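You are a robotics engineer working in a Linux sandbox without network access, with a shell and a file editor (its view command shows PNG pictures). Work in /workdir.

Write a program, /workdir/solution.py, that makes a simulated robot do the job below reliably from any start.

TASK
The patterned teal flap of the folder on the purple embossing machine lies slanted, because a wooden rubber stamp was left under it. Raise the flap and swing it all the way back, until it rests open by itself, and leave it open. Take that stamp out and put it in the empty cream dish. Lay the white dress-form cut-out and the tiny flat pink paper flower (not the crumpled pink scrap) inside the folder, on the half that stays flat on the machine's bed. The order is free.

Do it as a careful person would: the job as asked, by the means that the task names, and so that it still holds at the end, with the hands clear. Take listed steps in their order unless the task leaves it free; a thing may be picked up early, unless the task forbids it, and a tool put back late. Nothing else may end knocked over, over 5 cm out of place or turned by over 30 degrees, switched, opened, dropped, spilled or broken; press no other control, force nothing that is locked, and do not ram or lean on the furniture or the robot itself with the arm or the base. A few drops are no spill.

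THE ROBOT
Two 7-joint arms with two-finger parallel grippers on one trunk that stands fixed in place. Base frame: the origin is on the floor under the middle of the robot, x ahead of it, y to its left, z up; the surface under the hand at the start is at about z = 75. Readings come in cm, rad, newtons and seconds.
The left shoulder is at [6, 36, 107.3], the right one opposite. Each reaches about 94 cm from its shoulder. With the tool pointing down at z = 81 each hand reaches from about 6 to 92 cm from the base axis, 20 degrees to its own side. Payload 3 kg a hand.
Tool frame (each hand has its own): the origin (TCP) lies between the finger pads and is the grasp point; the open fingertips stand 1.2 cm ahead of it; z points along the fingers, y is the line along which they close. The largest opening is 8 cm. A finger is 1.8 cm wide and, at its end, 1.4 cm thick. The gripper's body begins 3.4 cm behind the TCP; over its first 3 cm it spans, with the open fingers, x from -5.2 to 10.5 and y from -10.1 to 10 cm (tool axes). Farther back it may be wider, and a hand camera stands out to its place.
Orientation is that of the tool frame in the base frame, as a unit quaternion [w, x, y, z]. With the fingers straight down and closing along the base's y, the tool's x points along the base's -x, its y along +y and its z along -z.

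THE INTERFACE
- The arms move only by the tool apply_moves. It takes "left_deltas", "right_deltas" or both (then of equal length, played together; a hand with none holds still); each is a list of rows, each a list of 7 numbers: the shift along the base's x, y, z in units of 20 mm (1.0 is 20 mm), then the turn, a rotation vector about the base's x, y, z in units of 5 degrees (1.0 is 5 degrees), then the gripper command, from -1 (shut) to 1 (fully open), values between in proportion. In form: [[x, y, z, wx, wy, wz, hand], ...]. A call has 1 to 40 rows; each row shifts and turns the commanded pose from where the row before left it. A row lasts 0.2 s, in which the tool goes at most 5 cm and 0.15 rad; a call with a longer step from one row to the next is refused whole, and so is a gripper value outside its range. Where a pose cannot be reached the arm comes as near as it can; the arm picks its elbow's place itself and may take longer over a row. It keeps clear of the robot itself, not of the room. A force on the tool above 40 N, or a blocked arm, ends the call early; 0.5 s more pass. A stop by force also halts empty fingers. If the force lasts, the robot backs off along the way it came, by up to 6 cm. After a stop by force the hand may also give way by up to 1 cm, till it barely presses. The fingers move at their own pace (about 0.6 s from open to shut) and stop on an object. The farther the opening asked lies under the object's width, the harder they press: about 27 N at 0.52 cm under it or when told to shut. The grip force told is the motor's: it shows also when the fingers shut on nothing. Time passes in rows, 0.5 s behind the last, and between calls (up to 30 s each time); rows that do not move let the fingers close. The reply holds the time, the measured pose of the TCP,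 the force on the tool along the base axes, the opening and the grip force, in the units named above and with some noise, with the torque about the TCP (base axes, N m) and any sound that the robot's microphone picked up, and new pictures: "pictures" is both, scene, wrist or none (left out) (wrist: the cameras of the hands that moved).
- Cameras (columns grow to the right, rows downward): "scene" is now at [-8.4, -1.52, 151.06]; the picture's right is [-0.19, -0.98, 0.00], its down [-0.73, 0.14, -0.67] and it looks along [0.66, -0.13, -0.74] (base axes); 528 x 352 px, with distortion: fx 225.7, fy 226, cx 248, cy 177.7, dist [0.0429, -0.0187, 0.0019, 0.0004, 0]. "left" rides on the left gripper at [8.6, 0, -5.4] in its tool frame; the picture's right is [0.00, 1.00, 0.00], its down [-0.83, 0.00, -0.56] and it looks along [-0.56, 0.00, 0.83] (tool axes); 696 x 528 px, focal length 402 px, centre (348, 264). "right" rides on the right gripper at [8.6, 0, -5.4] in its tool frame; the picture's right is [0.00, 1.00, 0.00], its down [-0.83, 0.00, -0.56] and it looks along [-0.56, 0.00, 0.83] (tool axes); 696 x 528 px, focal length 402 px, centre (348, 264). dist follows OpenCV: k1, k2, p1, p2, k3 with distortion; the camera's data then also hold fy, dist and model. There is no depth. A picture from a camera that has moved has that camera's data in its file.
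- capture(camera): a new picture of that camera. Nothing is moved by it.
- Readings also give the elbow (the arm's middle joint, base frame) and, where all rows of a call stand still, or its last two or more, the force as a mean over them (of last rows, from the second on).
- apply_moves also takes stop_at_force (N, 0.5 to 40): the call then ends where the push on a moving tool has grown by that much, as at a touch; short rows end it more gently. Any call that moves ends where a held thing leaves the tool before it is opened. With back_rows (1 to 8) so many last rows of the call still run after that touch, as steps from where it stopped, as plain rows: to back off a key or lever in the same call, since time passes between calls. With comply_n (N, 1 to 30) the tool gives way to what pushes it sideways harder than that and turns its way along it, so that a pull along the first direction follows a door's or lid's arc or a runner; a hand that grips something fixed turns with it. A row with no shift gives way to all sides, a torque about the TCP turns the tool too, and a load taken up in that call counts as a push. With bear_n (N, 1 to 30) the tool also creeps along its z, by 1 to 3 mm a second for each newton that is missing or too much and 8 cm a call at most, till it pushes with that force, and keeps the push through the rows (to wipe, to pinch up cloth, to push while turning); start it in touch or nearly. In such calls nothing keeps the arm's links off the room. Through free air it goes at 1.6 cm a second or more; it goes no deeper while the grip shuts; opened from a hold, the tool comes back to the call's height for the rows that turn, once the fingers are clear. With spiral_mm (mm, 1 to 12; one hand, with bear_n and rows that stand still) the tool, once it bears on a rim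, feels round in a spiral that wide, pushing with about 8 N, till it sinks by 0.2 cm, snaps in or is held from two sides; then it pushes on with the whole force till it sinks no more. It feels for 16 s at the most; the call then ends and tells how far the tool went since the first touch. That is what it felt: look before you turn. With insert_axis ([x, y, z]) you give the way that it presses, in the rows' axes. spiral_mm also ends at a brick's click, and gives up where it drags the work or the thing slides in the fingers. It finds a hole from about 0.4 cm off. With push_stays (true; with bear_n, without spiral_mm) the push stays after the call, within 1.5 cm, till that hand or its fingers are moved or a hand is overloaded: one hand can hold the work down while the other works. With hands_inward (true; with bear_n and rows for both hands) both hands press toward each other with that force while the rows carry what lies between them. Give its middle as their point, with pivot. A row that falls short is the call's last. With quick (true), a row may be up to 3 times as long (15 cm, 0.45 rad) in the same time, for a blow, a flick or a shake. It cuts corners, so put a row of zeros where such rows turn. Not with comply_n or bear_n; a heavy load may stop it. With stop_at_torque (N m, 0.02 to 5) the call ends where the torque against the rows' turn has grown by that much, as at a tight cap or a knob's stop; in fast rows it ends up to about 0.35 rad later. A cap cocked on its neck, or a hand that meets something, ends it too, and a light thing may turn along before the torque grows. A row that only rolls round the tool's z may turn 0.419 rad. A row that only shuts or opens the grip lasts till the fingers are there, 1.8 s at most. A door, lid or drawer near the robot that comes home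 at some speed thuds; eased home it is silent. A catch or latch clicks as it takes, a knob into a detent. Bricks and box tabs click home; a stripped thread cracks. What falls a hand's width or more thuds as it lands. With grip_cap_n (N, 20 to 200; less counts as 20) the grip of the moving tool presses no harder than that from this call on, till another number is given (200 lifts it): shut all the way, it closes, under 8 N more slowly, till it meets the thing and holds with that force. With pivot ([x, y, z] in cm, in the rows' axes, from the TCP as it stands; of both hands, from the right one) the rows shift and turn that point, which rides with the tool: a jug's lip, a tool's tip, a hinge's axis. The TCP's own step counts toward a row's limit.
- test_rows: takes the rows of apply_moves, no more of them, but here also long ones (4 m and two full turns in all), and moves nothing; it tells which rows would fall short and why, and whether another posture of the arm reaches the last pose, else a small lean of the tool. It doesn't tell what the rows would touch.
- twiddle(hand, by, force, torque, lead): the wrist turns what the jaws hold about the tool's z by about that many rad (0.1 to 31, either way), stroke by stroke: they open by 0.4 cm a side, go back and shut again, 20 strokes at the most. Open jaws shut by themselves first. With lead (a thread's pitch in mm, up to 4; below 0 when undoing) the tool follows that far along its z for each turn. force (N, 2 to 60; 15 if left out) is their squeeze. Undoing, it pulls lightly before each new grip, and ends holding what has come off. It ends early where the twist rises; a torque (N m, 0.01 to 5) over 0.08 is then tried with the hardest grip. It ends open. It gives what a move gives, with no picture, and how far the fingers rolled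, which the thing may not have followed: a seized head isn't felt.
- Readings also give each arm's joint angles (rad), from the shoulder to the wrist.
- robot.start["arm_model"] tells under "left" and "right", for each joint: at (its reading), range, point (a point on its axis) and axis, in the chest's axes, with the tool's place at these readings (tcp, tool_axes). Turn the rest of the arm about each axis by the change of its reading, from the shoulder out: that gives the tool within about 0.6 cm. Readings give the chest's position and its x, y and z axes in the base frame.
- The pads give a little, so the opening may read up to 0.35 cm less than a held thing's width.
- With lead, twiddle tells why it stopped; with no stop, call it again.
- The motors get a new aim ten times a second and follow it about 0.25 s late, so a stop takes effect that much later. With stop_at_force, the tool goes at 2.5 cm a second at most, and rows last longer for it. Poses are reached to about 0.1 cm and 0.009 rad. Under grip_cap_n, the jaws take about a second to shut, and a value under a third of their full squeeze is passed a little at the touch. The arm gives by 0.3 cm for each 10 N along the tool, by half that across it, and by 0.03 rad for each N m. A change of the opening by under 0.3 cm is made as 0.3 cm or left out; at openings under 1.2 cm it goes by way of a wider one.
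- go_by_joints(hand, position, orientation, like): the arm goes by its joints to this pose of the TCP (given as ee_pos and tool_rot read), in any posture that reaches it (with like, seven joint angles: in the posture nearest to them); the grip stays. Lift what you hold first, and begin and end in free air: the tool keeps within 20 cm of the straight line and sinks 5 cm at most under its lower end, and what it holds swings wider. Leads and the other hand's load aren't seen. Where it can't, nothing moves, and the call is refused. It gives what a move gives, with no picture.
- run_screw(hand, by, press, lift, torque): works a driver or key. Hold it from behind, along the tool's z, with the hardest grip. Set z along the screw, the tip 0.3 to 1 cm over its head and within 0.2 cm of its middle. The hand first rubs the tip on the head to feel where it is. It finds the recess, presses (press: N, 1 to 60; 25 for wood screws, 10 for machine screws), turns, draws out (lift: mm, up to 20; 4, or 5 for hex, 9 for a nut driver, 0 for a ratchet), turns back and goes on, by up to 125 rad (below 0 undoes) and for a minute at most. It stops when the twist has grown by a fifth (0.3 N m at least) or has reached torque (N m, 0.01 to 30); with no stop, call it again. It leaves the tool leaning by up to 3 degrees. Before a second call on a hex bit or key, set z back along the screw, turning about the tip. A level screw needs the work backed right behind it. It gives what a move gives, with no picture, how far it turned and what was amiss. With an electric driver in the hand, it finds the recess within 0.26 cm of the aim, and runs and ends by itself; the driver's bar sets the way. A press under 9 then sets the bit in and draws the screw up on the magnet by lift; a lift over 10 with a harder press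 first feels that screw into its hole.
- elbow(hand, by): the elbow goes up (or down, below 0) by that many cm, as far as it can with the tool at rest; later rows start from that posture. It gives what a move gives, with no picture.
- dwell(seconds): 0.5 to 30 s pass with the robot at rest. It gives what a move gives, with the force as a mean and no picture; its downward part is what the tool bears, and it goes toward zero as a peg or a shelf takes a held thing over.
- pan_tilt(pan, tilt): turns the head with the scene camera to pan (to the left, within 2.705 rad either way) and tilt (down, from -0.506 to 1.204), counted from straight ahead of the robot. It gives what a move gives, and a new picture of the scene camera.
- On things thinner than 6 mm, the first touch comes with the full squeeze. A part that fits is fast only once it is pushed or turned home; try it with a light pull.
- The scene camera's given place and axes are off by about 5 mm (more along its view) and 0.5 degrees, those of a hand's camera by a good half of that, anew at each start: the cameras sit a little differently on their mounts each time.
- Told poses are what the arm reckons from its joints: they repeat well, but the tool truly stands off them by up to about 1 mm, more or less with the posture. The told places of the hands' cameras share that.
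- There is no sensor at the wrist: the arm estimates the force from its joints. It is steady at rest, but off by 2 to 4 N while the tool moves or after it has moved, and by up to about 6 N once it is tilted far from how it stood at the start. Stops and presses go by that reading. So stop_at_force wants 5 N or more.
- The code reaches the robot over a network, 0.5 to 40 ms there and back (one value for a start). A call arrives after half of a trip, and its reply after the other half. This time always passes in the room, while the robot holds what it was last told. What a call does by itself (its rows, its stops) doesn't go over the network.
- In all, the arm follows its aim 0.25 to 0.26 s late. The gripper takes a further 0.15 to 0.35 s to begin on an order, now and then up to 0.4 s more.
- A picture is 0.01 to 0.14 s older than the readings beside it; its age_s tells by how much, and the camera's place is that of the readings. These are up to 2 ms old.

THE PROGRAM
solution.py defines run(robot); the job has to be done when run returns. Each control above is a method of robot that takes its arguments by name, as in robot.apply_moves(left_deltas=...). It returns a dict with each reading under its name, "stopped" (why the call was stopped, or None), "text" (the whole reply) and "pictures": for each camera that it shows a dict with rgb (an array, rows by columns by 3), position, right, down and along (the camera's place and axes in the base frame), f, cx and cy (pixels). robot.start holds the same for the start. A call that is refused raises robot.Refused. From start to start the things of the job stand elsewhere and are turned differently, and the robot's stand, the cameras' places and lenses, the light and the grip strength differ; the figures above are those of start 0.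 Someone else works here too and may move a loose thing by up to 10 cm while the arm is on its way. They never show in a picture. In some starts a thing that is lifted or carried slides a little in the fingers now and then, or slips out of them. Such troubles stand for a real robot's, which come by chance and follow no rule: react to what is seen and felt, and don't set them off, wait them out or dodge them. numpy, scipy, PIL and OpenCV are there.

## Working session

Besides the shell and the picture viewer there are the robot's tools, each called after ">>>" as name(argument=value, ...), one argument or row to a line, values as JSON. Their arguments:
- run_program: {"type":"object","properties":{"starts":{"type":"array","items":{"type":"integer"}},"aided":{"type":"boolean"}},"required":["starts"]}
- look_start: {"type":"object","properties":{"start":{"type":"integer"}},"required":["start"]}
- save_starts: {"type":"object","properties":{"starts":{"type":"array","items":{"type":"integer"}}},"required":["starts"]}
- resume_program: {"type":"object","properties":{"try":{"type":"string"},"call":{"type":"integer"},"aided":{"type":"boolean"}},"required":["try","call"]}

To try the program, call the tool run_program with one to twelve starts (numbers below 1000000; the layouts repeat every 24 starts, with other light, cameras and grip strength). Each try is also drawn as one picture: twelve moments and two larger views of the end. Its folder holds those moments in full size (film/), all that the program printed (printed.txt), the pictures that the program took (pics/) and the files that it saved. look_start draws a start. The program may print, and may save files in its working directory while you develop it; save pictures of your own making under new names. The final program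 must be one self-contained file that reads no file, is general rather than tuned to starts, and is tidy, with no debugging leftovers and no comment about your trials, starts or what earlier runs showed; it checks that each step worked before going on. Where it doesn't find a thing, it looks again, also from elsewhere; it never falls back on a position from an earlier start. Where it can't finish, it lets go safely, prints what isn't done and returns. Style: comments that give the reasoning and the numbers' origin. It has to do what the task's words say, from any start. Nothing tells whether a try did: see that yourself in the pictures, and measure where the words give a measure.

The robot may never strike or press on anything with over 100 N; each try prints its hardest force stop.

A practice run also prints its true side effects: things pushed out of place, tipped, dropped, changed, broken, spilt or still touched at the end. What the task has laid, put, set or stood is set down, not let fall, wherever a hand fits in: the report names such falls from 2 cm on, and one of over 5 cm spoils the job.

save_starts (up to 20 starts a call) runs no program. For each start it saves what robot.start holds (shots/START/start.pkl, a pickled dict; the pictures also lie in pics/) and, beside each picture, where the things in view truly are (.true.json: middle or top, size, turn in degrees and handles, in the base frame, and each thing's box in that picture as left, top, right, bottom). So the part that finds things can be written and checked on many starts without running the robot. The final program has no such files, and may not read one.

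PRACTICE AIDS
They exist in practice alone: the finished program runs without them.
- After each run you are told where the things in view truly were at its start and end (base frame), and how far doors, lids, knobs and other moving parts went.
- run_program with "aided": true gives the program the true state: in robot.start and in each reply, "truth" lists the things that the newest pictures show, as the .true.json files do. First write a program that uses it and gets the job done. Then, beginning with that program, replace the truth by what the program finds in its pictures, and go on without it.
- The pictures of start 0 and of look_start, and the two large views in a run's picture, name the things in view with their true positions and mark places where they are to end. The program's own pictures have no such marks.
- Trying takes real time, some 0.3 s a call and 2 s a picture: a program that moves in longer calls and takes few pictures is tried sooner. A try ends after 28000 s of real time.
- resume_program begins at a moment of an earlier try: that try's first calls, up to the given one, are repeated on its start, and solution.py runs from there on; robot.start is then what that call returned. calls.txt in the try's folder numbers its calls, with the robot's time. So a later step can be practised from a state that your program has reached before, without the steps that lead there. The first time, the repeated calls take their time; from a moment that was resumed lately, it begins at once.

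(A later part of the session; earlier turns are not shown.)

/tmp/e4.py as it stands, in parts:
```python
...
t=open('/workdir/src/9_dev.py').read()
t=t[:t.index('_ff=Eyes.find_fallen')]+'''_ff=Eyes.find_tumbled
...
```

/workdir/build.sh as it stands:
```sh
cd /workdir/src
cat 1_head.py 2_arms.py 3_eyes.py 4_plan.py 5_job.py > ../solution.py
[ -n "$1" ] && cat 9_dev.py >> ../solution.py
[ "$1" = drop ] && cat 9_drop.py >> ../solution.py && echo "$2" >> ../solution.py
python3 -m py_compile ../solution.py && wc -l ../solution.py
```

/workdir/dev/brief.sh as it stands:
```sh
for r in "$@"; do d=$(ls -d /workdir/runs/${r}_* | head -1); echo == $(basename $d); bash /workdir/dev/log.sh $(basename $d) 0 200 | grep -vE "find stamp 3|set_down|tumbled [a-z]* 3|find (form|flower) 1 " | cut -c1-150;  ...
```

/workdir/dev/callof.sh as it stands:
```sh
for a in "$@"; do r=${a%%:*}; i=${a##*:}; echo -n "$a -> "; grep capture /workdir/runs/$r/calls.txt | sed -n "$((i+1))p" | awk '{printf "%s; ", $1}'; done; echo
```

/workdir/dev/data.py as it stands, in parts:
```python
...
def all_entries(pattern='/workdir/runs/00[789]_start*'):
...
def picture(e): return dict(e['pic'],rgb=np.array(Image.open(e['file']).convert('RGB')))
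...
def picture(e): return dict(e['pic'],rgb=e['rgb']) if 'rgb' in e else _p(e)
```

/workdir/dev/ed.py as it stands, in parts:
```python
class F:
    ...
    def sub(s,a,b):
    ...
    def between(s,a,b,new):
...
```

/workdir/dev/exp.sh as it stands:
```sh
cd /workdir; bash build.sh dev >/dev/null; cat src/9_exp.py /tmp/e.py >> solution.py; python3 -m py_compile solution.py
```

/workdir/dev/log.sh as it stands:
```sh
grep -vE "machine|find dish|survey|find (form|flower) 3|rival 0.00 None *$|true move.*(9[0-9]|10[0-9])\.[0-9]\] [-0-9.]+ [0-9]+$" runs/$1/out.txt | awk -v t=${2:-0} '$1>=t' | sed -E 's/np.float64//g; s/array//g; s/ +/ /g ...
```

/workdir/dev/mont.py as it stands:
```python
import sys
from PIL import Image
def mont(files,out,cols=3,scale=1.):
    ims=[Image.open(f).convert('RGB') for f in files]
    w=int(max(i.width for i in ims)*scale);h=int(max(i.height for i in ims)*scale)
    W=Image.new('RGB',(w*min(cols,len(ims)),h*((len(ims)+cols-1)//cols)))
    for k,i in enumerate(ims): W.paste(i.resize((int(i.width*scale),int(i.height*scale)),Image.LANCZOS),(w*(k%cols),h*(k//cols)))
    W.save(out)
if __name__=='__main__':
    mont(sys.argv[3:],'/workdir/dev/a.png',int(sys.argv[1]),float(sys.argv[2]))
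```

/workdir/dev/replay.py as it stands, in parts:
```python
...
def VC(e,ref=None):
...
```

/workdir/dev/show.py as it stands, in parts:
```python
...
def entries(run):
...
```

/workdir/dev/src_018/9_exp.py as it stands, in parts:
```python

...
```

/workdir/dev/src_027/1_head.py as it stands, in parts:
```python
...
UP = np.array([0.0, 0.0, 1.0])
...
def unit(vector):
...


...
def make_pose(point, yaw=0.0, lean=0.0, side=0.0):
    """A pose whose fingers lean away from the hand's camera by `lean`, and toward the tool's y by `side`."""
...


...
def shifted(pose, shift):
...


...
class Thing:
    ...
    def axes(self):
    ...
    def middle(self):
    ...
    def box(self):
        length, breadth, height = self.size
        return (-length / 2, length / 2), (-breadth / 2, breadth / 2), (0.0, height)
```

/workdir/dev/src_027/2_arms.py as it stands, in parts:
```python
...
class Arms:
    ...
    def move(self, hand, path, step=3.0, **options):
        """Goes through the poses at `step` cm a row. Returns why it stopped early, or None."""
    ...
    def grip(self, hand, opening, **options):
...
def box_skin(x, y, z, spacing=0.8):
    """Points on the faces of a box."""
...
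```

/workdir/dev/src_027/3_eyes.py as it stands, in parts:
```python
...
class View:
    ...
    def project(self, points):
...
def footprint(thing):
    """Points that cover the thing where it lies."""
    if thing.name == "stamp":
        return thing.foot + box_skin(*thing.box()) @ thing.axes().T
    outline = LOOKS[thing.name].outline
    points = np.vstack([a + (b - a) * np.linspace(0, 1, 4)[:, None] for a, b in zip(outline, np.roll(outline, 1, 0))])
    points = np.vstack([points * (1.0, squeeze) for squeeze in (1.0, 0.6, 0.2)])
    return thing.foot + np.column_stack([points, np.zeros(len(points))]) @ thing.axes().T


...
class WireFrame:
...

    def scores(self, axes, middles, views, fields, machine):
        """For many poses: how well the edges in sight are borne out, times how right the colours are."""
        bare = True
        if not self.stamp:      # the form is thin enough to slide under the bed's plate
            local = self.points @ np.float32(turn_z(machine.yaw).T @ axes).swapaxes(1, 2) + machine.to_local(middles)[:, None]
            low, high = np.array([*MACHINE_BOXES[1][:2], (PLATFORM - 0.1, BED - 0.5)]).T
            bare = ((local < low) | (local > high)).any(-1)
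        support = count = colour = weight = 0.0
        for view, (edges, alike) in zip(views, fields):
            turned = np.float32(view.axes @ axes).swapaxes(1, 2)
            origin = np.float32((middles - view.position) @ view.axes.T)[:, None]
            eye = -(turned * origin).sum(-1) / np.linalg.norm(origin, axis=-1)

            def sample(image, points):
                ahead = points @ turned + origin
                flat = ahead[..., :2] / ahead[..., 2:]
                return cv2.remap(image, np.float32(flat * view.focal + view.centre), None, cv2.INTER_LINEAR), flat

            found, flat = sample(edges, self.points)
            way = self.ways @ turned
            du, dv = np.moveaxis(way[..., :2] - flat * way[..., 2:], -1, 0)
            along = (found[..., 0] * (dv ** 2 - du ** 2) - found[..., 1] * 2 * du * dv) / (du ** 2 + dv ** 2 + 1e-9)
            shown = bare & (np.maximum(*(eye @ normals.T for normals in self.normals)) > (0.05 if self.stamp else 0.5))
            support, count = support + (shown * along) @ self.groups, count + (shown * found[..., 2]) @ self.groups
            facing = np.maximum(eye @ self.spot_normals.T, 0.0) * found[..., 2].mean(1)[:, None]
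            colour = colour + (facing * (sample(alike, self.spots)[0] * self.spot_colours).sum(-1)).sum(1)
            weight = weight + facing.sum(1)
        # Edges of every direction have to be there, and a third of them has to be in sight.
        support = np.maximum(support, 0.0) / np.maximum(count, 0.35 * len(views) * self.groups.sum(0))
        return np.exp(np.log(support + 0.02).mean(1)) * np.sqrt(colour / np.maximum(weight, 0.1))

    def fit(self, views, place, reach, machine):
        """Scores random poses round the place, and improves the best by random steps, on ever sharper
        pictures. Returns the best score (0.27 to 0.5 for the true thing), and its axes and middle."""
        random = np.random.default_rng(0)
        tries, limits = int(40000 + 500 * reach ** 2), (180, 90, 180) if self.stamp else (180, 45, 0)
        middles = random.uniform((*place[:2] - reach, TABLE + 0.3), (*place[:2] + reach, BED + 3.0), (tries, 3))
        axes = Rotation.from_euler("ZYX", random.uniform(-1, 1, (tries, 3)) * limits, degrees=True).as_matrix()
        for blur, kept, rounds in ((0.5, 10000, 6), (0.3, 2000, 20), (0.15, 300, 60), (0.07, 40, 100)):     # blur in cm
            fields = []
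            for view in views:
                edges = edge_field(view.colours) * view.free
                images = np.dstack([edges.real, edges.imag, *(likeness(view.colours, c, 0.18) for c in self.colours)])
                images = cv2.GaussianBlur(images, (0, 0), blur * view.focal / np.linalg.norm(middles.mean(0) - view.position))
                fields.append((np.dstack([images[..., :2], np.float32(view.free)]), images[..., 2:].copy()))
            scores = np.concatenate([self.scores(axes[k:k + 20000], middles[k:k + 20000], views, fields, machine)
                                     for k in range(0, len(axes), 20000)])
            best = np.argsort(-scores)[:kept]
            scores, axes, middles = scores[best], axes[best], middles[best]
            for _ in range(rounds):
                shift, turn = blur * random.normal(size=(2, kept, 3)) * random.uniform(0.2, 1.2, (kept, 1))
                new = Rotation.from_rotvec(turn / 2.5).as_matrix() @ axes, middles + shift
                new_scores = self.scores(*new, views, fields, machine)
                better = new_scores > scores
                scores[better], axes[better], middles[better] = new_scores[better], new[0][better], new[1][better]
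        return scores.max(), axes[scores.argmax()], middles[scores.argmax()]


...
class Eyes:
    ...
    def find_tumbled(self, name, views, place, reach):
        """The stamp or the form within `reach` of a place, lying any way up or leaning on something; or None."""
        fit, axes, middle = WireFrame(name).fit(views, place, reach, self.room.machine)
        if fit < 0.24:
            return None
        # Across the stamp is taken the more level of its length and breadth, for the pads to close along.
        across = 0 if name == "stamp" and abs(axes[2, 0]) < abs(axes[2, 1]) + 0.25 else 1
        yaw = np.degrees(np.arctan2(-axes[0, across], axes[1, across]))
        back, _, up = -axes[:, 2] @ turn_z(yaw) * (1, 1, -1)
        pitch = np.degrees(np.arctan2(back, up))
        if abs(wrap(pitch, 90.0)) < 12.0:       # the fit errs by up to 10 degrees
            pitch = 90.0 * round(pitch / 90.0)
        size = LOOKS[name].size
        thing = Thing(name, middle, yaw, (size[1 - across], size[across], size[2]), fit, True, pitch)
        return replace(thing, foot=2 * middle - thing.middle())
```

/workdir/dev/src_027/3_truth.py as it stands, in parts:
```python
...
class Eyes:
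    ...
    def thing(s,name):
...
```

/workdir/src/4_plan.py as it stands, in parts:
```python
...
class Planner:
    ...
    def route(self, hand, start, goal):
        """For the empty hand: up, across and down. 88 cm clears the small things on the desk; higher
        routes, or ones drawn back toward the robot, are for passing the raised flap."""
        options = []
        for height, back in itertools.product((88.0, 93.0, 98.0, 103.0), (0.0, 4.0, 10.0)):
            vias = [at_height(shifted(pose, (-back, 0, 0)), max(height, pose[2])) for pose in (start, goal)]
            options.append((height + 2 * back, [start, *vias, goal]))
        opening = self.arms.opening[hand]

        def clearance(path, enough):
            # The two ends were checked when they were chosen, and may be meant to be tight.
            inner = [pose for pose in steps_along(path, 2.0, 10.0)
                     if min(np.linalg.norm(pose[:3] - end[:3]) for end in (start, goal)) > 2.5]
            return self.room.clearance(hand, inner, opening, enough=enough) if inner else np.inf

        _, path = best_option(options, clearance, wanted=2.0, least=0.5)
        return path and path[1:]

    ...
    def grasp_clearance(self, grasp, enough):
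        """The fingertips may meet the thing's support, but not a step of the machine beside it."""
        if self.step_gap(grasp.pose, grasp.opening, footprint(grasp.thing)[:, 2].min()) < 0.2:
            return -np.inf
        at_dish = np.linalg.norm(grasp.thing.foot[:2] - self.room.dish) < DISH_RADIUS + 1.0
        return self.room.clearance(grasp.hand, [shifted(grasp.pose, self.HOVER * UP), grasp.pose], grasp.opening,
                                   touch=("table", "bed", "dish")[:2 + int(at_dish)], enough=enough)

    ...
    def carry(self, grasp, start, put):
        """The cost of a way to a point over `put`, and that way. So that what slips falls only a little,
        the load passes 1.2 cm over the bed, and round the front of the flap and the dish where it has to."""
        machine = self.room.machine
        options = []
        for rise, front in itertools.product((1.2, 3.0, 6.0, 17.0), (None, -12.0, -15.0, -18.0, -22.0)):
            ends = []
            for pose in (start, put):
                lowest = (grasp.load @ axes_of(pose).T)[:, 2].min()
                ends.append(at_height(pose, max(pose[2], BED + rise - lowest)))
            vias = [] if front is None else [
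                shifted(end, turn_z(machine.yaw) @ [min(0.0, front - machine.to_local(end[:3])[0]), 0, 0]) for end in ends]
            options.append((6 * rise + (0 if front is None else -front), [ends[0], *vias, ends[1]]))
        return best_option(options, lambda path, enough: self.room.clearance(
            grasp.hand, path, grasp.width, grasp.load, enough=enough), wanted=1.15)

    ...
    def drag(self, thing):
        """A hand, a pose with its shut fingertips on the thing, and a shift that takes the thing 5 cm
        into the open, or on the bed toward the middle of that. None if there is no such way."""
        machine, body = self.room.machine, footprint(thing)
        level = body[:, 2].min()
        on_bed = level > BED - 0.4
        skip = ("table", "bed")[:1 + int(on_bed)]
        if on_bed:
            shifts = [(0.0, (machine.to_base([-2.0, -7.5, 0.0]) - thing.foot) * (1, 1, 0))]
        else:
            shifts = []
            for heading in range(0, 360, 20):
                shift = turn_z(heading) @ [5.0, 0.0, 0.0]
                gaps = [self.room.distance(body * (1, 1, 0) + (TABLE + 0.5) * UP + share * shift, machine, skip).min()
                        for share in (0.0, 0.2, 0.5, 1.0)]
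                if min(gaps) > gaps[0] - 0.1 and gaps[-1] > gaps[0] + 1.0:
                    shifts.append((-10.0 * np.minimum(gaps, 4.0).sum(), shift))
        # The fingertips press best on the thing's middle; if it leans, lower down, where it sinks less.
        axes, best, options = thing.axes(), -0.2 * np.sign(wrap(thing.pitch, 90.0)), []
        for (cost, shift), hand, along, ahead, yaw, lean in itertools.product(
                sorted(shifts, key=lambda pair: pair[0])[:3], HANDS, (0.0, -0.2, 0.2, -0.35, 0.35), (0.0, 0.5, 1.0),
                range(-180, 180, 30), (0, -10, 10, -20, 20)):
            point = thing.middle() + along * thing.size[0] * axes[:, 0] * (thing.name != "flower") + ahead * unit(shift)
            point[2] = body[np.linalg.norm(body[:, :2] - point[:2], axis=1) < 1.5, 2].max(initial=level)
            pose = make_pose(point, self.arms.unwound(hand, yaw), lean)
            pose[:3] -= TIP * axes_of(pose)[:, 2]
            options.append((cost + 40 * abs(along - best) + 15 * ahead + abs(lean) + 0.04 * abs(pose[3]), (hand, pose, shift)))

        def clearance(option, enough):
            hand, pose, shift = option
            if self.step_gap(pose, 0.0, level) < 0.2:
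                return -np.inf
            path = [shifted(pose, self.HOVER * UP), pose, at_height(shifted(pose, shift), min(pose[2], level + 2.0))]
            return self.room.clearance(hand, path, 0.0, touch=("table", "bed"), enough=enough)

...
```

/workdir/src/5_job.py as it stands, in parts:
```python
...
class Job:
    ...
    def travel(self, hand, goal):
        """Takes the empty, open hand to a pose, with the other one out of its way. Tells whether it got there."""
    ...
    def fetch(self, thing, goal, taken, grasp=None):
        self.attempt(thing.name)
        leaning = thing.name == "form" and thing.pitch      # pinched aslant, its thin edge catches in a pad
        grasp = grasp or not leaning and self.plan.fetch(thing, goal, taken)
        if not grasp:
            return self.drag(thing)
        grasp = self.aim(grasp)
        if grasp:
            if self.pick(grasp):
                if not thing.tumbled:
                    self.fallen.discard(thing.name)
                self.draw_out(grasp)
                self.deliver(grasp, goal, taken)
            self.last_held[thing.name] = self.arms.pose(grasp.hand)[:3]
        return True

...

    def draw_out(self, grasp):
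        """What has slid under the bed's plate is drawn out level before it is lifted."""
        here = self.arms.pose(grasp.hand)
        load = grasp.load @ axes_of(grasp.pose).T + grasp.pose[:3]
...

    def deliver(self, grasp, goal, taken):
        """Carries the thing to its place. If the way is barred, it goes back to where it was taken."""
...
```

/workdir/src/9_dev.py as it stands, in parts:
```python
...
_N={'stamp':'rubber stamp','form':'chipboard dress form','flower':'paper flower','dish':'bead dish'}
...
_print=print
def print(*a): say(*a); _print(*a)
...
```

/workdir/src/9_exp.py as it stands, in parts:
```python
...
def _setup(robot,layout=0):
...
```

```bash
cd /workdir; bash dev/callof.sh 014_start26:32; bash dev/brief.sh 034 035 036
```

```text
014_start26:32 -> 129; 
== 034_start34
319 tumbled form 5 ('fit 0.35', 0, -8, (8.4, 2.4), ([-0.02, 0.03, -0.08])) (([-9. , -9.1, 77.9]), -97.0, 1)
319 fetch ('form', 'folder', (150.0), ('right', ([65.59, 0.23, 78.87, -7.89, 0. , 0. ]), (2.82)))
340 touch right [65.58 0.23 79.22] F [-0.7, -0.2, 0.5]
343 touch right [65.59 0.25 79.22] F [0.2, -0.1, 0.5]
347 pick (False, 5.24, 0.1, None)
383 tumbled form 5 ('fit 0.34', 0, -7, (8.4, 2.4), ([-0.03, 0.09, 0.01])) (([-9. , -9.1, 77.9]), -97.0, 2)
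383 fetch ('form', 'folder', (150.0), ('right', ([64.78, 0.38, 78.96, -7.34, 0. , 0. ]), (2.82)))
408 pick (True, 2.82, 19.2, None)
410 touch right [62.73 0.56 78.91] F [-9.6, -1.7, 2.4]
411 MOVE right stopped in row 3 (right hand): the held thing left the tool; the commanded pose is now the measured off [ 0.34 -0.11 0.04 -0.11 0.2 -0.
421 true move chipboard dress form [67.1, 0.0, 77.9] -> [64.9, 0.1, 77.9] -97.0 3
449 tumbled form 5 None (([-11.2, -9. , 77.9]), -97.0, 3)
513 tumbled form 5 None (([-11.2, -9. , 77.9]), -97.0, 3)
513 GAVE UP the form is not to be seen {'form': 2}
== 035_start26
348 fetch ('stamp', 'dish', (150.0), ('right', ([ 62.03, 9.41, 77.66, 152. , -7.04, -13.24]), 5.8)) cpu 11
382 fetch ('stamp', 'dish', (150.0), ('right', ([ 62.03, 9.41, 77.66, 152. , -7.04, -13.24]), 5.8))
414 fetch ('stamp', 'dish', (150.0), ('right', ([ 61.92, 8.86, 77.62, 92. , 15.51, -14.47]), 3.2))
442 fetch ('stamp', 'dish', (150.0), ('right', ([ 62.12, 9.44, 77.68, 152. , -4.69, -8.83]), 5.8))
474 fetch ('stamp', 'dish', (150.0), ('left', ([ 61.9 , 8.47, 77.58, -90. , 25. , -8. ]), 3.2))
508 fetch ('stamp', 'dish', (150.0), ('left', ([ 62.02, 8.71, 77.55, -88. , 25.51, -14.12]), 3.2))
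540 fetch ('stamp', 'dish', (149.0), ('right', ([ 62.12, 9.36, 77.68, 152. , -4.69, -8.83]), 5.8))
572 fetch ('stamp', 'dish', (150.0), ('right', ([62.11, 8.98, 77.63, 62. , 17.66, -9.39]), 3.2)) cpu 11
593 find stamp 1 pic 31 fit 0.35 rival 0.07 (([61.7 , 9.94, 75. ]), 76) [0.3 0.74 0.2 ] ERR
602 fetch ('stamp', 'dish', (150.0), ('right', ([ 62.12, 9.32, 77.68, 152. , -4.69, -8.83]), 5.8))
602 GAVE UP 8 tries with the stamp failed {'stamp': 9}
== 036_start1
502 fetch ('flower', 'folder', (150.0), None)
502 drag ('flower', ([-10.54, -3.42, 75.25]), ('right', ([-11.69, -3.76, 76.18]), ([ 0., 0., -10.]), ([-4.7 , -1.71, 0. ])))
532 touch right [64.47 0.31 76.57] F [0.4, 0.0, 2.4]
535 touch right [64.41 0.34 76.57] F [1.1, 1.1, 1.6]
544 MOVE right None off [ 0.73 0.22 -0.21 0.12 0.12 -0.68]
546 MOVE right None off [-0.59 -0.08 -0.66 -0.12 -0.01 0.46]
550 true move paper flower [65.5, 0.7, 75.2] -> [65.1, 0.6, 75.2] -107.0 180
554 fetch ('flower', 'folder', (151.0), None)
554 drag ('flower', ([-10.98, -3.52, 75.25]), ('right', ([-11.66, -3.69, 76.18]), ([ 0., 0., -10.]), ([-4.7 , -1.71, 0. ])))
583 touch right [64.48 0.39 76.67] F [1.1, -0.5, 1.4]
585 touch right [64.47 0.45 76.66] F [1.3, 0.0, 0.3]
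594 MOVE right None off [ 0.72 0.22 -0.34 0. 0.23 -0.91]
596 MOVE right None off [-0.52 -0.08 -0.61 0. -0.11 0.68]
601 true move paper flower [65.1, 0.6, 75.2] -> [64.3, 0.5, 75.2] -74.0 180
604 fetch ('flower', 'folder', (150.0), ('right', ([64.36, 0.48, 76.2 , -2. , 0. , 0. ]), 2.0))
634 touch right [64.42 0.44 76.22] F [0.5, -0.8, -1.0]
637 pick (True, 0.75, 0.1, None)
645 touch right [72.13 -0.05 80.61] F [1.4, -0.9, -0.4]
647 touch right [72.15 -0.24 80.61] F [0.5, -1.3, -0.2]
652 true move paper flower [64.3, 0.5, 75.2] -> [71.9, 0.0, 79.1] 0.0 180
652 strip [72.1 -0.2 80.1 60. 0. 0. ]
661 DONE {'flower': 3}
```

```bash
cd /workdir; bash dev/log.sh 012_start34 150 60 | cut -c1-190; sed -n 95,122p runs/012_start34/calls.txt | tr '\n' ';'
```

```text
174 find stamp 3 pic 17 fit 0.53 rival 0.11 (([68.25, 19.89, 76.2 ]), 106) [-0.05 0.09 0.2 ]
174 fetch ('form', 'folder', (149.0), ('right', ([52.29, 0.17, 76.2 , 0. , 0. , 0. ]), 2.4))
199 find form 1 pic 18 fit 0.59 rival 0.17 (([52.41, -0.03, 75. ]), 0) [ 0.11 -0.03 0. ]
208 touch right [52.4 0.04 76.26] F [0.1, -0.2, -0.3]
210 pick (True, 2.44, 18.2, None)
213 MOVE right stopped in row 5 (right hand): the held thing left the tool; the commanded pose is now the measured off [-13.64 0.15 -0.05 0.43 0. -0.23]
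220 touch right [52.45 -0.02 76.44] F [-0.6, -0.2, 1.2]
223 set_down (([52.39, -0.05, 76.05, 0.23, 0.23, -0.46]), 2.44)
231 true move chipboard dress form [51.8, 0.0, 75.2] -> [57.1, 0.0, 75.2] -90.0 0
235 find stamp 3 pic 21 fit 0.54 rival 0.10 (([68.29, 19.89, 76.2 ]), 106) [-0.01 0.09 0.2 ]
235 fetch ('form', 'folder', (149.0), ('right', ([57.69, 0.09, 76.2 , 0. , 0. , 0. ]), 2.4))
262 find form 1 pic 22 fit 0.57 rival 0.13 (([57.69, -0.03, 75. ]), 0) [ 0.09 -0.03 0. ]
272 touch right [57.65 0. 76.21] F [-0.1, 0.1, 0.1]
274 pick (True, 2.44, 18.8, None)
278 MOVE right stopped in row 7 (right hand): the held thing left the tool; the commanded pose is now the measured off [-4.17 0.02 0.02 0.32 0.34 0.11]
288 true move chipboard dress form [57.1, 0.0, 75.2] -> [67.1, 0.0, 77.9] -97.0 1
291 find stamp 3 pic 25 fit 0.54 rival 0.11 (([68.29, 19.89, 76.2 ]), 106) [-0.01 0.09 0.2 ]
339 Stopped, because the form is not to be seen. Not done, or not confirmed: lay the flower; lay the dress form.
95 214.5 s apply_moves;96 219.6 s apply_moves;97 220.3 s apply_moves;98 221.8 s apply_moves;99 223.3 s apply_moves;100 227.8 s apply_moves;101 231.1 s apply_moves;102 231.2 s capture;103 233.1 s apply_moves;104 233.1 s capture;105 234.9 s apply_moves;106 234.9 s capture;107 255.6 s apply_moves;108 258.1 s apply_moves;109 261.8 s apply_moves;110 261.9 s capture;111 266.5 s apply_moves;112 269.2 s apply_moves;113 271.6 s apply_moves;114 272.3 s apply_moves;115 274.2 s apply_moves;116 275.9 s apply_moves;117 277.8 s apply_moves;118 278.7 s apply_moves;119 280.4 s apply_moves;120 284.3 s apply_moves;121 287.6 s apply_moves;122 287.6 s capture;
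```

```bash
cd /workdir; ls runs/012_start34 runs/034_start34 runs/034_start34/film; grep -v "apply_moves$\|capture$" runs/034_start34/calls.txt | head; grep -n "stopped\|MOVE" runs/034_start34/out.txt | cut -c1-200
```

```text
runs/012_start34:
calls.txt
film
film.png
log.pkl
out.txt
pics
printed.txt
solution.py

runs/034_start34:
calls.txt
film
film.png
log.pkl
out.txt
pics
printed.txt
solution.py

runs/034_start34/film:
00_288s.png
01_289s.png
02_317s.png
03_335s.png
04_354s.png
05_381s.png
06_403s.png
07_425s.png
08_448s.png
09_473s.png
10_511s.png
11_522s.png
123 288.7 s dwell
24:411   MOVE right stopped in row 3 (right hand): the held thing left the tool; the commanded pose is now the measured  off [ 0.34 -0.11  0.04 -0.11  0.2  -0.47]
```

```bash
cd /workdir; python3 -c "
from PIL import Image
import glob
fs=sorted(glob.glob('runs/034_start34/pics/*right.png'));print([f.split('/')[-1] for f in fs])
ims=[Image.open(f).convert('RGB') for f in (fs[5],fs[10],)]
W=sum(i.width for i in ims);o=Image.new('RGB',(W,ims[0].height));x=0
for i in ims:o.paste(i,(x,0));x+=i.width
o.save('dev/a.png')"
```

```text
['155_right.png', '228_right.png']Traceback (most recent call last):
  File "<string>", line 5, in <module>
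    ims=[Image.open(f).convert('RGB') for f in (fs[5],fs[10],)]
                                                ~~^^^
IndexError: list index out of range
```

```bash
cd /workdir; ls runs/034_start34/pics | grep png | tr '\n' ' '; python3 - <<'EOF'
import sys; sys.path.insert(0,'dev')
from show import entries
try:
    L=entries('/workdir/runs/034_start34'); print(len(L))
except Exception as e: print(e)
EOF
cat dev/show.py | head -20
```

```text
151_left.png 153_scene.png 154_left.png 155_right.png 156_left.png 158_left.png 160_left.png 163_left.png 165_left.png 181_left.png 183_left.png 185_left.png 188_left.png 190_left.png 206_left.png 208_left.png 211_left.png 214_left.png 216_left.png 218_left.png 220_left.png 222_left.png 225_left.png 228_right.png 231_left.png 234_left.png 236_left.png ('/workdir/runs/034_start34', 27, 23)
import sys,pickle,glob,json,os,numpy as np
from mont import mont
def entries(run):
    log=pickle.load(open(run+'/log.pkl','rb'))
    files=sorted(f for f in glob.glob(run+'/pics/*.png') if not os.path.basename(f).startswith('000_'))
    assert len(files)==len(log),(run,len(files),len(log))
    for e,f in zip(log,files): e['file']=f
    return log
if __name__=='__main__':
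    log=entries(sys.argv[1]); fs=[]
    for t in sys.argv[4:]:
        fs+=[log[int(t)]['file']] if t.isdigit() else [e['file'] for e in log if e['tag']==t]
    print([os.path.basename(f) for f in fs])
    mont(fs,'/workdir/dev/a.png',int(sys.argv[2]),float(sys.argv[3]))
```

```bash
cd /workdir/dev; python3 -c "
from mont import mont
mont(['/workdir/runs/034_start34/pics/%s_left.png'%k for k in (165,214)],'/workdir/dev/a.png',2,1.0)"
```

```text
(no output)
```

View /workdir/dev/a.png

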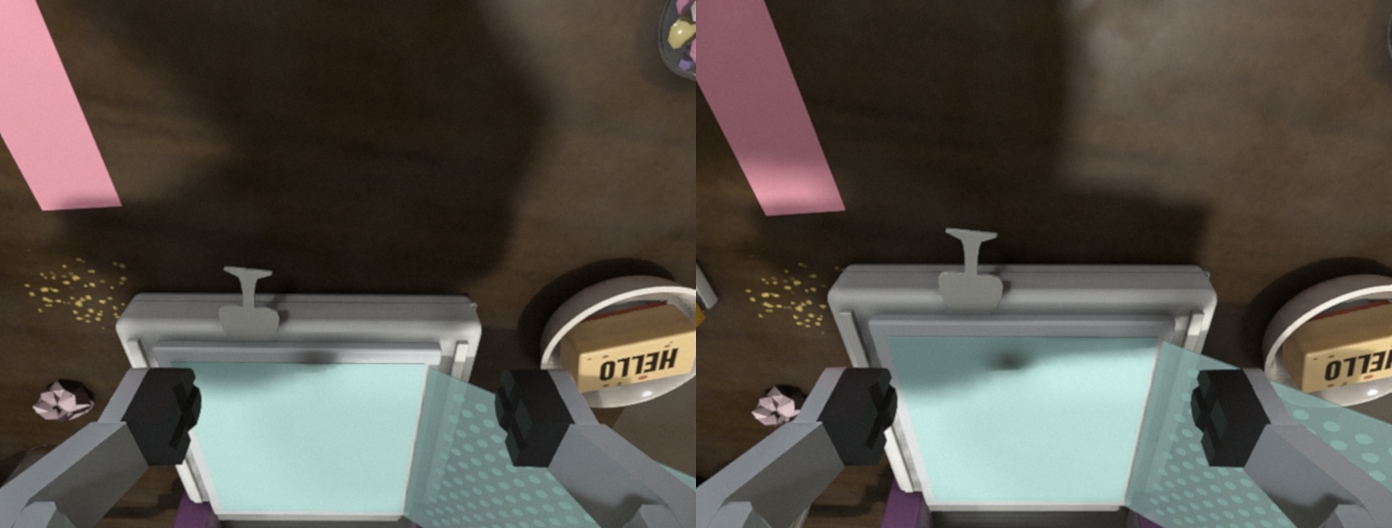

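```bash
cd /workdir; cat > /tmp/e.py <<'EOF'
def st(job,tag):
    r=job.arms.robot.capture(camera='right'); T={t['name']:t for t in r['truth']}; f=T.get(_N['form']); l=T.get('embossing folder lid'); a=job.arms.readings
    _print(tag,job.arms.pose('right')[:4],'w',a['right_grip_width'],'F',a['right_contact_force'],'form',f and (f['centre'],f['yaw'],f['tilt']),'lid',l and l['pivot'],(a['stopped'] or '')[:50])
def run(robot):
    job=_setup(robot); a=job.arms; h='right'; job.room.dish=np.array([68.3,19.9])
    pose=make_pose((64.85,0.35,78.9),-7.)
    job.travel(h,shifted(pose,7*UP)); a.grip(h,5.2); st(job,'hover')
    a.move(h,[pose],step=.5,stop_at_force=8); st(job,'down')
    a.grip(h,0,grip_cap_n=200); st(job,'grip')
    for k in range(4):
        for s in (1,-1):
            pose=pose+np.array([-.25,.03,0,0,0,0]); a.move(h,[pose+np.array([0,0,0,12*s,0,0])],step=.5); st(job,'wig')
    a.grip(h,5.); a.move(h,[shifted(pose,7*UP)]); st(job,'end')
EOF
bash dev/exp.sh
```

```text
(no output)
```

>>> resume_program(
  try="012_start34",
  call=122,
  aided=true,
)

```text
start 34: the program ran to its end; ended at 317 s after 31 calls; force stops 1, the hardest at 40 N; side effects: chipboard dress form was let fall 2 cm into its place; picture: runs/037_start34/film.png
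truly, at the start (base frame, cm): embossing folder lid middle [76.1, 2.8, 81.4], turned to 20.5 degrees (shut 0.0, open 150.0); rubber stamp middle [75.9, -0.5, 80.2], turned -90.0 degrees; dish top [68.3, 19.9, 75.7], turned 82.0 degrees; chipboard dress form middle [51.8, 0.0, 75.2], turned -90.0 degrees; embossing folder top [75.9, 2.5, 78.9], turned -90.0 degrees; paper flower middle [51.0, 8.0, 75.3], turned -90.0 degrees; punch lever middle [61.8, -17.5, 80.6], turned to -0.0 degrees (shut 0.0, open 20.0); bead tub middle [53.0, 19.0, 77.8], turned -90.0 degrees; circle punch middle [58.5, -19.5, 77.5], turned -90.0 degrees; blush rosette middle [72.2, -36.0, 78.6]; cream rosette middle [68.6, -32.7, 76.7]; pearl paint cap middle [78.2, -40.8, 83.2], turned 10.0 degrees; card kit pack middle [61.2, -32.9, 75.6], turned -110.0 degrees; pearl paint cap middle [76.3, -42.8, 83.2], turned -30.0 degrees; embosser crank middle [88.5, -10.2, 87.7], turned to -0.0 degrees (shut 0.0, open 360.0); powder jar lid middle [72.8, -37.0, 77.6], turned -90.0 degrees
truly, at the end (base frame, cm): embossing folder lid middle [75.7, 15.1, 82.4], turned to 150.0 degrees (shut 0.0, open 150.0); rubber stamp middle [68.3, 19.8, 77.4], turned -74.0 degrees; dish top [68.3, 19.9, 75.7], turned 82.0 degrees; chipboard dress form middle [66.0, 0.4, 78.0], turned -98.0 degrees; embossing folder top [75.3, 2.8, 78.9], turned -91.0 degrees; paper flower middle [51.0, 8.0, 75.3], turned -90.0 degrees; card strip middle [55.5, -8.5, 75.0], turned -86.0 degrees; embosser bed middle [75.5, 2.8, 78.5], slid to 0.51 (shut 0.0, open 22.8); punch lever middle [61.8, -17.5, 80.6], turned to -0.0 degrees (shut 0.0, open 20.0); punch ram middle [61.5, -17.5, 78.6], slid to -0.0 (shut 0.0, open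 1.6); circle punch middle [58.5, -19.5, 77.5], turned -90.0 degrees; crumpled paper scrap middle [75.4, -13.8, 76.0]; bead tub middle [53.0, 19.0, 77.8], turned -90.0 degrees; bead dish middle [68.3, 19.9, 76.6], turned 82.0 degrees; embossing machine middle [86.4, 2.6, 81.3], turned -91.0 degrees; rinse glass middle [85.0, -18.0, 79.3], turned -90.0 degrees
truly, parts that move: embossing folder lid turns from 0 (shut) to 150 (open) degrees: 20.5 at the start, 20.5 to 150 on the way, 150 at the end; punch lever turns from 0 (shut) to 20 (open) degrees: -0 at the start, -0 to -0 on the way, -0 at the end; embosser crank turns from 0 (shut) to 360 (open) degrees: -0 at the start, -0 to -0 on the way, -0 at the end; punch ram slides from 0 (shut) to 16 (open) mm: -0 at the start, -0 to -0 on the way, -0 at the end; embosser bed slides from 0 (shut) to 228 (open) mm: 0.1 at the start, 0.1 to 5.1 on the way, 5.1 at the end; embosser roller turns from 0 (shut) to 360 (open) degrees: 0.4 at the start, 0.4 to 0.4 on the way, 0.4 at the end
hover [64.86  0.34 85.92 -7.  ] w 5.2 F [-0.2, -0.5, -0.4] form ([67.1, 0.0, 77.9], -97.0, 1) lid [76.1, 9.1, 79.0] 
down [64.92  0.35 78.85 -7.  ] w 5.2 F [-0.4, -0.3, -0.3] form ([67.1, 0.0, 77.9], -97.0, 1) lid [76.1, 9.1, 79.0] 
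grip [64.89  0.3  78.99 -7.11] w 2.81 F [-2.1, -3.0, 2.6] form ([67.1, 0.0, 78.0], -97.0, 3) lid [76.1, 9.1, 79.0] stopped in row 1 (right hand): the force on the to
wig [64.56  0.17 78.82  4.81] w 2.17 F [-5.1, -6.4, 4.8] form ([67.2, 0.4, 78.0], -97.0, 3) lid [76.3, 9.3, 79.0] 
wig [ 64.34   0.6   78.95 -17.14] w 0.86 F [-2.9, -3.7, 1.2] form ([67.2, 0.3, 78.0], -98.0, 3) lid [76.4, 9.3, 79.0] 
wig [64.33  0.67 78.98  2.06] w 0.85 F [4.7, 5.1, 2.2] form ([67.2, 0.3, 78.0], -97.0, 4) lid [76.4, 9.3, 79.0] 
wig [ 64.1    0.41  79.04 -16.1 ] w 0.85 F [10.3, 2.4, 1.0] form ([67.0, 0.2, 78.0], -97.0, 4) lid [76.2, 9.2, 79.0] 
wig [63.64  0.33 79.06  2.06] w 0.82 F [11.4, 0.2, 3.5] form ([66.5, -0.1, 78.0], -96.0, 4) lid [75.7, 9.0, 79.0] 
wig [ 63.34   0.47  79.09 -16.21] w 0.85 F [7.8, -3.3, 9.2] form ([66.3, 0.2, 78.0], -97.0, 5) lid [75.6, 9.2, 79.0] 
wig [63.3   0.57 79.11  2.06] w 0.83 F [10.0, -1.6, 12.3] form ([66.2, 0.2, 78.0], -97.0, 5) lid [75.5, 9.2, 79.0] 
wig [ 63.03   0.61  79.12 -16.33] w 0.83 F [13.2, -2.8, 17.5] form ([65.9, 0.3, 78.0], -97.0, 5) lid [75.4, 9.3, 79.0] 
end [61.99  0.64 84.8  -9.52] w 5.04 F [-0.7, 0.1, -0.4] form ([66.0, 0.4, 78.0], -98.0, 8) lid [75.6, 9.4, 79.0]
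```

```bash
cd /workdir/dev; python3 - <<'EOF'
from replay import *
ims=[]
for run,i in (('014_start1',29),('014_start7',20),('014_start22',28)):
    L=all_entries('/workdir/runs/'+run); row=[]
    for e in L[i:i+3]:
        t=e['known']['chipboard dress form']; v=VC(e); u,w=v.project(np.array(t['centre'])).astype(int)
        im=np.pad(picture(e)['rgb'],((80,80),(80,80),(0,0)))[w:w+160,u:u+160]; row.append(cv2.resize(im,None,fx=2.2,fy=2.2))
    print(run,t['centre'],t['tilt'],t['foot_top_z']); ims.append(np.hstack(row))
Image.fromarray(np.vstack(ims)).save('a.png')
EOF
for r in 014_start1 014_start7 014_start22; do grep -E "form|pick|GAVE|MOVE" ../runs/$r/out.txt | awk '/DROP form/{p=1} p' | sed -E 's/np.float64//g; s/array//g; s/ +/ /g' | grep -v "find form" | cut -c1-140 | head -7; done
```

```text
014_start1 [64.3, -5.3, 78.3] 10 [77.4, 79.1]
014_start7 [70.0, -15.2, 78.4] 10 [77.4, 79.3]
014_start22 [61.7, -10.8, 81.0] 0 [80.8, 81.1]
280 DROP form a -11.121149713691242 [-11.07 -9.24 81.27]
288 true move chipboard dress form [51.8, -5.0, 75.2] -> [64.3, -5.3, 78.3] -89.0 10
292 STATE form [-11.59 -9.28 78.3 ] yaw -89.0 tilt 10 [77.4, 79.1] [2.9, 8.4, 0.3]
344 GAVE UP the form is not to be seen
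364 pick (False, 4.39, 0.0, None) cpu 0
395 pick (False, 4.39, 0.1, None) cpu 0
426 pick (False, 4.39, 0.0, None) cpu 0
198 DROP form a -10.648520970028438 [-10.56 -9.12 81.32]
207 true move chipboard dress form [56.8, -15.0, 75.2] -> [70.0, -15.2, 78.4] -90.0 10
228 STATE form [-11.01 -9.08 78.4 ] yaw -90.0 tilt 10 [77.4, 79.3] [2.9, 8.4, 0.3]
279 GAVE UP the form is not to be seen
300 pick (True, 1.73, 20.1, None) cpu 0
319 GAVE UP no hand gets at the flower
279 DROP form a -12.54170868019978 [-12.45 -9.09 86.1 ]
287 true move chipboard dress form [51.8, -10.0, 75.2] -> [61.7, -10.8, 81.0] -70.0 0
291 STATE form [-14.36 -9.8 81. ] yaw -70.0 tilt 0 [80.8, 81.1] [2.9, 8.4, 0.3]
343 GAVE UP the form is not to be seen
362 pick (False, 4.39, 0.0, None) cpu 0
393 pick (False, 4.39, 0.0, None) cpu 0
424 pick (False, 4.39, 0.2, None) cpu 0
```

View /workdir/dev/a.png

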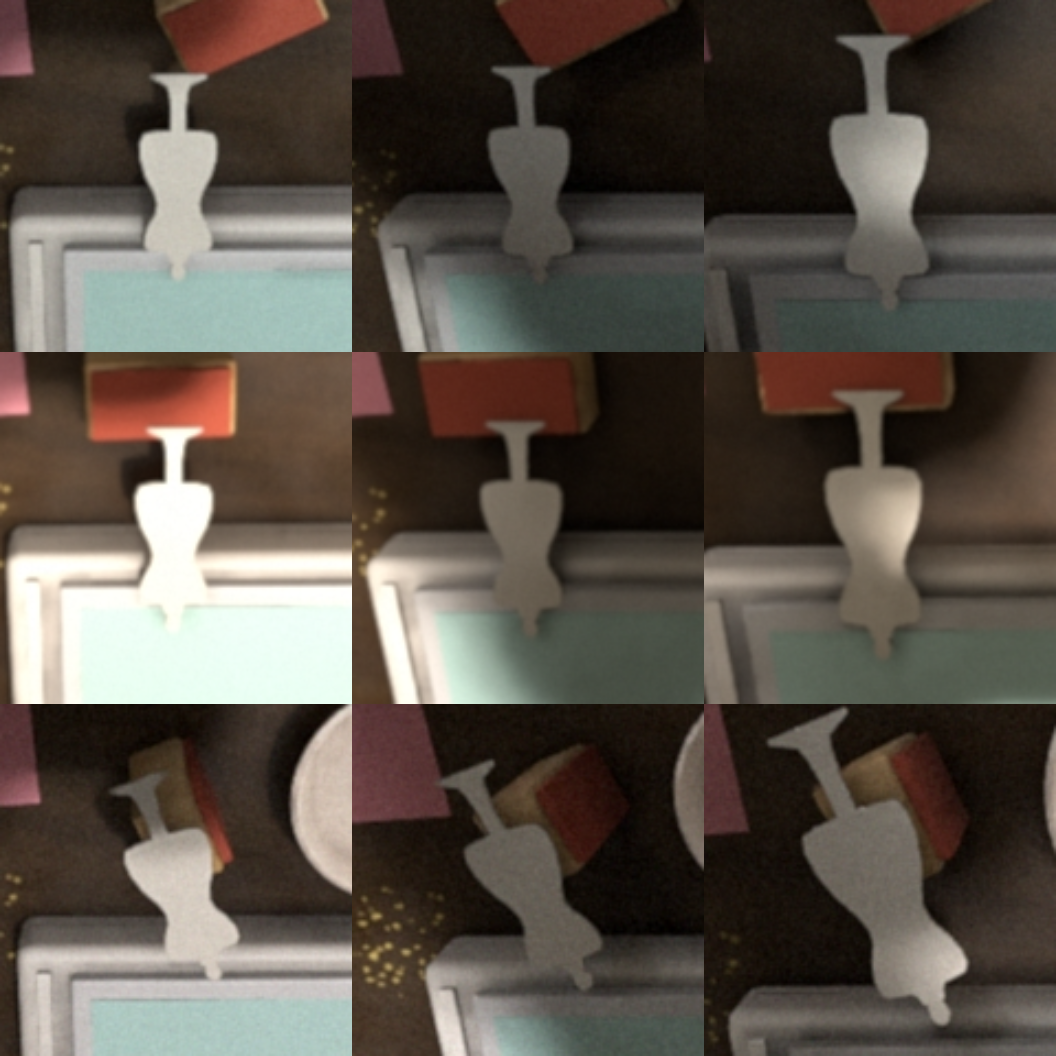

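```bash
cd /workdir; for d in runs/0{0,1}*_start*; do [ -f $d/out.txt ] && grep -H -A6 "left the tool" $d/out.txt | grep -E "left the tool|true move" | sed -E 's/runs.//; s/.out.txt//; s/; the commanded pose is now the measured//; s/ +/ /g' | cut -c1-170; done; ls -d runs/0{0,1}*_start* | wc -l
```

```text
009_start34:112 move right stopped in row 4 (right hand): the held thing left the tool one off [-0.05 -0.02 -1.19 -0.23 0. 0.23] F [-1.0, 0.2, -0.2]
012_start34:80 MOVE left stopped in row 4 (left hand): the held thing left the tool o off [ -0.04 -14.23 0.33 21.26 7.06 -0.73]
012_start34-92 true move rubber stamp [75.9, -0.5, 80.2] -> [61.1, 2.2, 76.3] -82.0 0
012_start34:213 MOVE right stopped in row 5 (right hand): the held thing left the tool off [-13.64 0.15 -0.05 0.43 0. -0.23]
012_start34-231 true move chipboard dress form [51.8, 0.0, 75.2] -> [57.1, 0.0, 75.2] -90.0 0
012_start34:278 MOVE right stopped in row 7 (right hand): the held thing left the tool off [-4.17 0.02 0.02 0.32 0.34 0.11]
012_start34-288 true move chipboard dress form [57.1, 0.0, 75.2] -> [67.1, 0.0, 77.9] -97.0 1
016_start0:240 MOVE right stopped in row 5 (right hand): the held thing left the tool off [-0.04 0.04 -0.66 0.11 0.11 -0. ]
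016_start0-246 true move chipboard dress form [56.8, -10.0, 75.2] -> [57.1, -10.0, 75.2] -89.0 0
017_start7:78 MOVE right stopped in row 2 (right hand): the held thing left the tool off [-0.11 0.01 -0.02 0. 0. 0. ]
017_start7-85 true move rubber stamp [80.9, -15.5, 80.2] -> [80.5, -15.2, 80.2] -91.0 0
017_start7:233 MOVE right stopped in row 1 (right hand): the held thing left the tool off [10.15 -0.13 -0.05 0. 0.06 -0.22]
017_start7-240 true move rubber stamp [77.5, -14.9, 80.2] -> [76.5, -13.8, 80.2] -68.0 0
018_start32:231 MOVE left stopped in row 11 (left hand): the held thing left the tool off [-0.06 -0.03 0.07 -0.1 0.04 0.16]
018_start32-238 true move paper flower [56.0, 13.0, 75.3] -> [77.5, 9.2, 79.1] -177.0 180
018_start37:236 MOVE right stopped in row 3 (right hand): the held thing left the tool off [-16.25 2.55 0.02 -19.5 0.11 0.04]
018_start37-242 true move paper flower [51.0, -2.0, 75.3] -> [52.3, -1.6, 75.2] 144.0 180
018_start47:177 MOVE right stopped in row 9 (right hand): the held thing left the tool off [-6.5 0.06 -0.03 -0.07 -0.12 0.46]
018_start47-183 true move chipboard dress form [51.8, -5.0, 75.2] -> [63.7, -4.4, 75.2] -147.0 0
83
```

```bash
cd /workdir; cat > /tmp/p.py <<'EOF'
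from ed import F
with F('1_head.py') as f:
    f.sub('''        return (-length / 2, length / 2), (-breadth / 2, breadth / 2), (0.0, height)
''','''        return (-length / 2, length / 2), (-breadth / 2, breadth / 2), (0.0, height)

    def skin(self):
        return self.foot + box_skin(*self.box()) @ self.axes().T
''')
with F('3_eyes.py') as f:
    f.sub('''    """Points that cover the thing where it lies."""
    if thing.name == "stamp":
        return thing.foot + box_skin(*thing.box()) @ thing.axes().T
''','''    """Points that cover the form or the flower where it lies."""
''')
    f.between('''        bare = True
''','''        support = count =''','')
    f.sub('def scores(self, axes, middles, views, fields, machine):','def scores(self, axes, middles, views, fields):')
    f.sub('shown = bare & (np.maximum(*(eye @ normals.T for normals in self.normals)) > (0.05 if self.stamp else 0.5))',
          'shown = np.maximum(*(eye @ normals.T for normals in self.normals)) > (0.05 if self.stamp else 0.5)')
    f.sub('def fit(self, views, place, reach, machine):','def fit(self, views, place, reach):')
    f.sub('views, fields, machine)\n                                     for k','views, fields)\n                                     for k')
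    f.sub('self.scores(*new, views, fields, machine)','self.scores(*new, views, fields)')
    f.sub('.fit(views, place, reach, self.room.machine)','.fit(views, place, reach)')
with F('4_plan.py') as f:
    f.sub('footprint(grasp.thing)[:, 2].min()','grasp.thing.skin()[:, 2].min()')
    f.sub('machine, body = self.room.machine, footprint(thing)','machine, body = self.room.machine, thing.skin()')
    f.sub('''(0.0, -0.2, 0.2, -0.35, 0.35), (0.0, 0.5, 1.0),
                range(-180, 180, 30), (0, -10, 10, -20, 20)):
            point = thing.middle() + along * thing.size[0] * axes[:, 0] * (thing.name != "flower") + ahead * unit(shift)
''','''(0.0, -0.2, 0.2, -0.35, 0.35), (0.0, 0.35, 0.7, 1.05),
                range(-180, 180, 30), (0, -5, 5, -10, 10, -20, 20)):
            point = thing.middle() + along * thing.size[0] * axes[:, 0] + ahead * unit(shift)
''')
    f.sub('''cost + 40 * abs(along - best) + 15 * ahead + abs(lean) + 0.04''','''cost + 80 * abs(along - best) + 30 * ahead + 2 * abs(lean) + 0.04''')
    f.sub('''        the load passes 1.2 cm over the bed, and round the front of the flap and the dish where it has to."""''',
          '''        the load passes 1.2 cm over the bed (the long form, whose ends may droop, 1.8), and round the
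        front of the flap and the dish where it has to."""''')
    f.sub('''        options = []
        for rise, front in itertools.product((1.2, 3.0, 6.0, 17.0),''','''        low, options = 1.8 if grasp.thing.name == "form" else 1.2, []
        for rise, front in itertools.product((low, 3.0, 6.0, 17.0),''')
with F('5_job.py') as f:
    f.between('''    def draw_out(self''','''    def deliver(''','')
    f.sub('''                self.draw_out(grasp)
''','')
EOF
PYTHONPATH=/workdir/dev python3 /tmp/p.py; echo "def run(robot): carry_on(robot,['form','flower'])" > /tmp/e.py; bash dev/exp.sh
```

```text
(no output)
```

>>> resume_program(
  try="016_start1",
  call=169,
  aided=true,
)

```text
start 1: the program ran to its end; ended at 630 s after 50 calls; force stops 0; side effects: stamp hello tipped; picture: runs/038_start1/film.png
truly, at the start (base frame, cm): embossing folder lid middle [76.1, -2.2, 81.4], turned to 20.5 degrees (shut 0.0, open 150.0); rubber stamp middle [75.9, -5.5, 80.2], turned -90.0 degrees; dish top [62.8, 16.0, 75.7], turned -83.0 degrees; chipboard dress form middle [51.8, -5.0, 75.2], turned -90.0 degrees; embossing folder top [75.9, -2.5, 78.9], turned -90.0 degrees; punch lever middle [61.8, -22.5, 80.6], turned to -0.0 degrees (shut 0.0, open 20.0); bead dish middle [62.8, 16.0, 76.6], turned -83.0 degrees; bead tub middle [53.0, 14.0, 77.8], turned -90.0 degrees; circle punch middle [58.5, -24.5, 77.5], turned -90.0 degrees; pearl paint cap middle [78.2, -45.8, 83.2], turned 10.0 degrees; embosser crank middle [88.5, -15.2, 87.7], turned to -0.0 degrees (shut 0.0, open 360.0); blush rosette middle [72.2, -41.0, 78.6]; pearl paint cap middle [76.3, -47.8, 83.2], turned -30.0 degrees; cream rosette middle [68.6, -37.7, 76.7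]; card kit pack middle [61.2, -37.9, 75.6], turned -110.0 degrees; powder jar lid middle [72.8, -42.0, 77.6], turned -90.0 degrees
truly, at the end (base frame, cm): embossing folder lid middle [76.1, 9.9, 82.4], turned to 150.0 degrees (shut 0.0, open 150.0); rubber stamp middle [62.9, 15.9, 77.7], turned -88.0 degrees; dish top [62.8, 16.0, 75.7], turned -83.0 degrees; chipboard dress form middle [74.4, -5.2, 79.0], turned -89.0 degrees; embossing folder top [75.9, -2.5, 78.9], turned -90.0 degrees; paper flower middle [72.0, -0.2, 79.1], turned -69.0 degrees; punch lever middle [61.8, -22.5, 80.6], turned to -0.0 degrees (shut 0.0, open 20.0); punch ram middle [61.5, -22.5, 78.6], slid to -0.0 (shut 0.0, open 1.6); bead tub middle [53.0, 14.0, 77.8], turned -90.0 degrees; circle punch middle [58.5, -24.5, 77.5], turned -90.0 degrees; paper pad middle [56.4, -40.4, 75.2], turned -110.0 degrees; card kit pack middle [61.2, -37.9, 75.6], turned -110.0 degrees; card blank middle [35.0, -45.0, 75.0], turned -90.0 degrees; card strip middle [55.5, -13.5, 75.0], turned -86.0 degrees; bead dish middle [62.8, 16.0, 76.6], turned -83.0 degrees; cream rosette middle [68.6, -37.7, 76.7]
truly, parts that move: embossing folder lid turns from 0 (shut) to 150 (open) degrees: 20.5 at the start, 20.5 to 150 on the way, 150 at the end; punch lever turns from 0 (shut) to 20 (open) degrees: -0 at the start, -0 to -0 on the way, -0 at the end; embosser crank turns from 0 (shut) to 360 (open) degrees: -0 at the start, -0 to -0 on the way, 0 at the end; punch ram slides from 0 (shut) to 16 (open) mm: -0 at the start, -0 to -0 on the way, -0 at the end; embosser bed slides from 0 (shut) to 228 (open) mm: 0 at the start, 0 to 0 on the way, 0 at the end; embosser roller turns from 0 (shut)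 to 360 (open) degrees: 0 at the start, 0 to 0 on the way, 0 at the end
DONE {'flower': 2}
```

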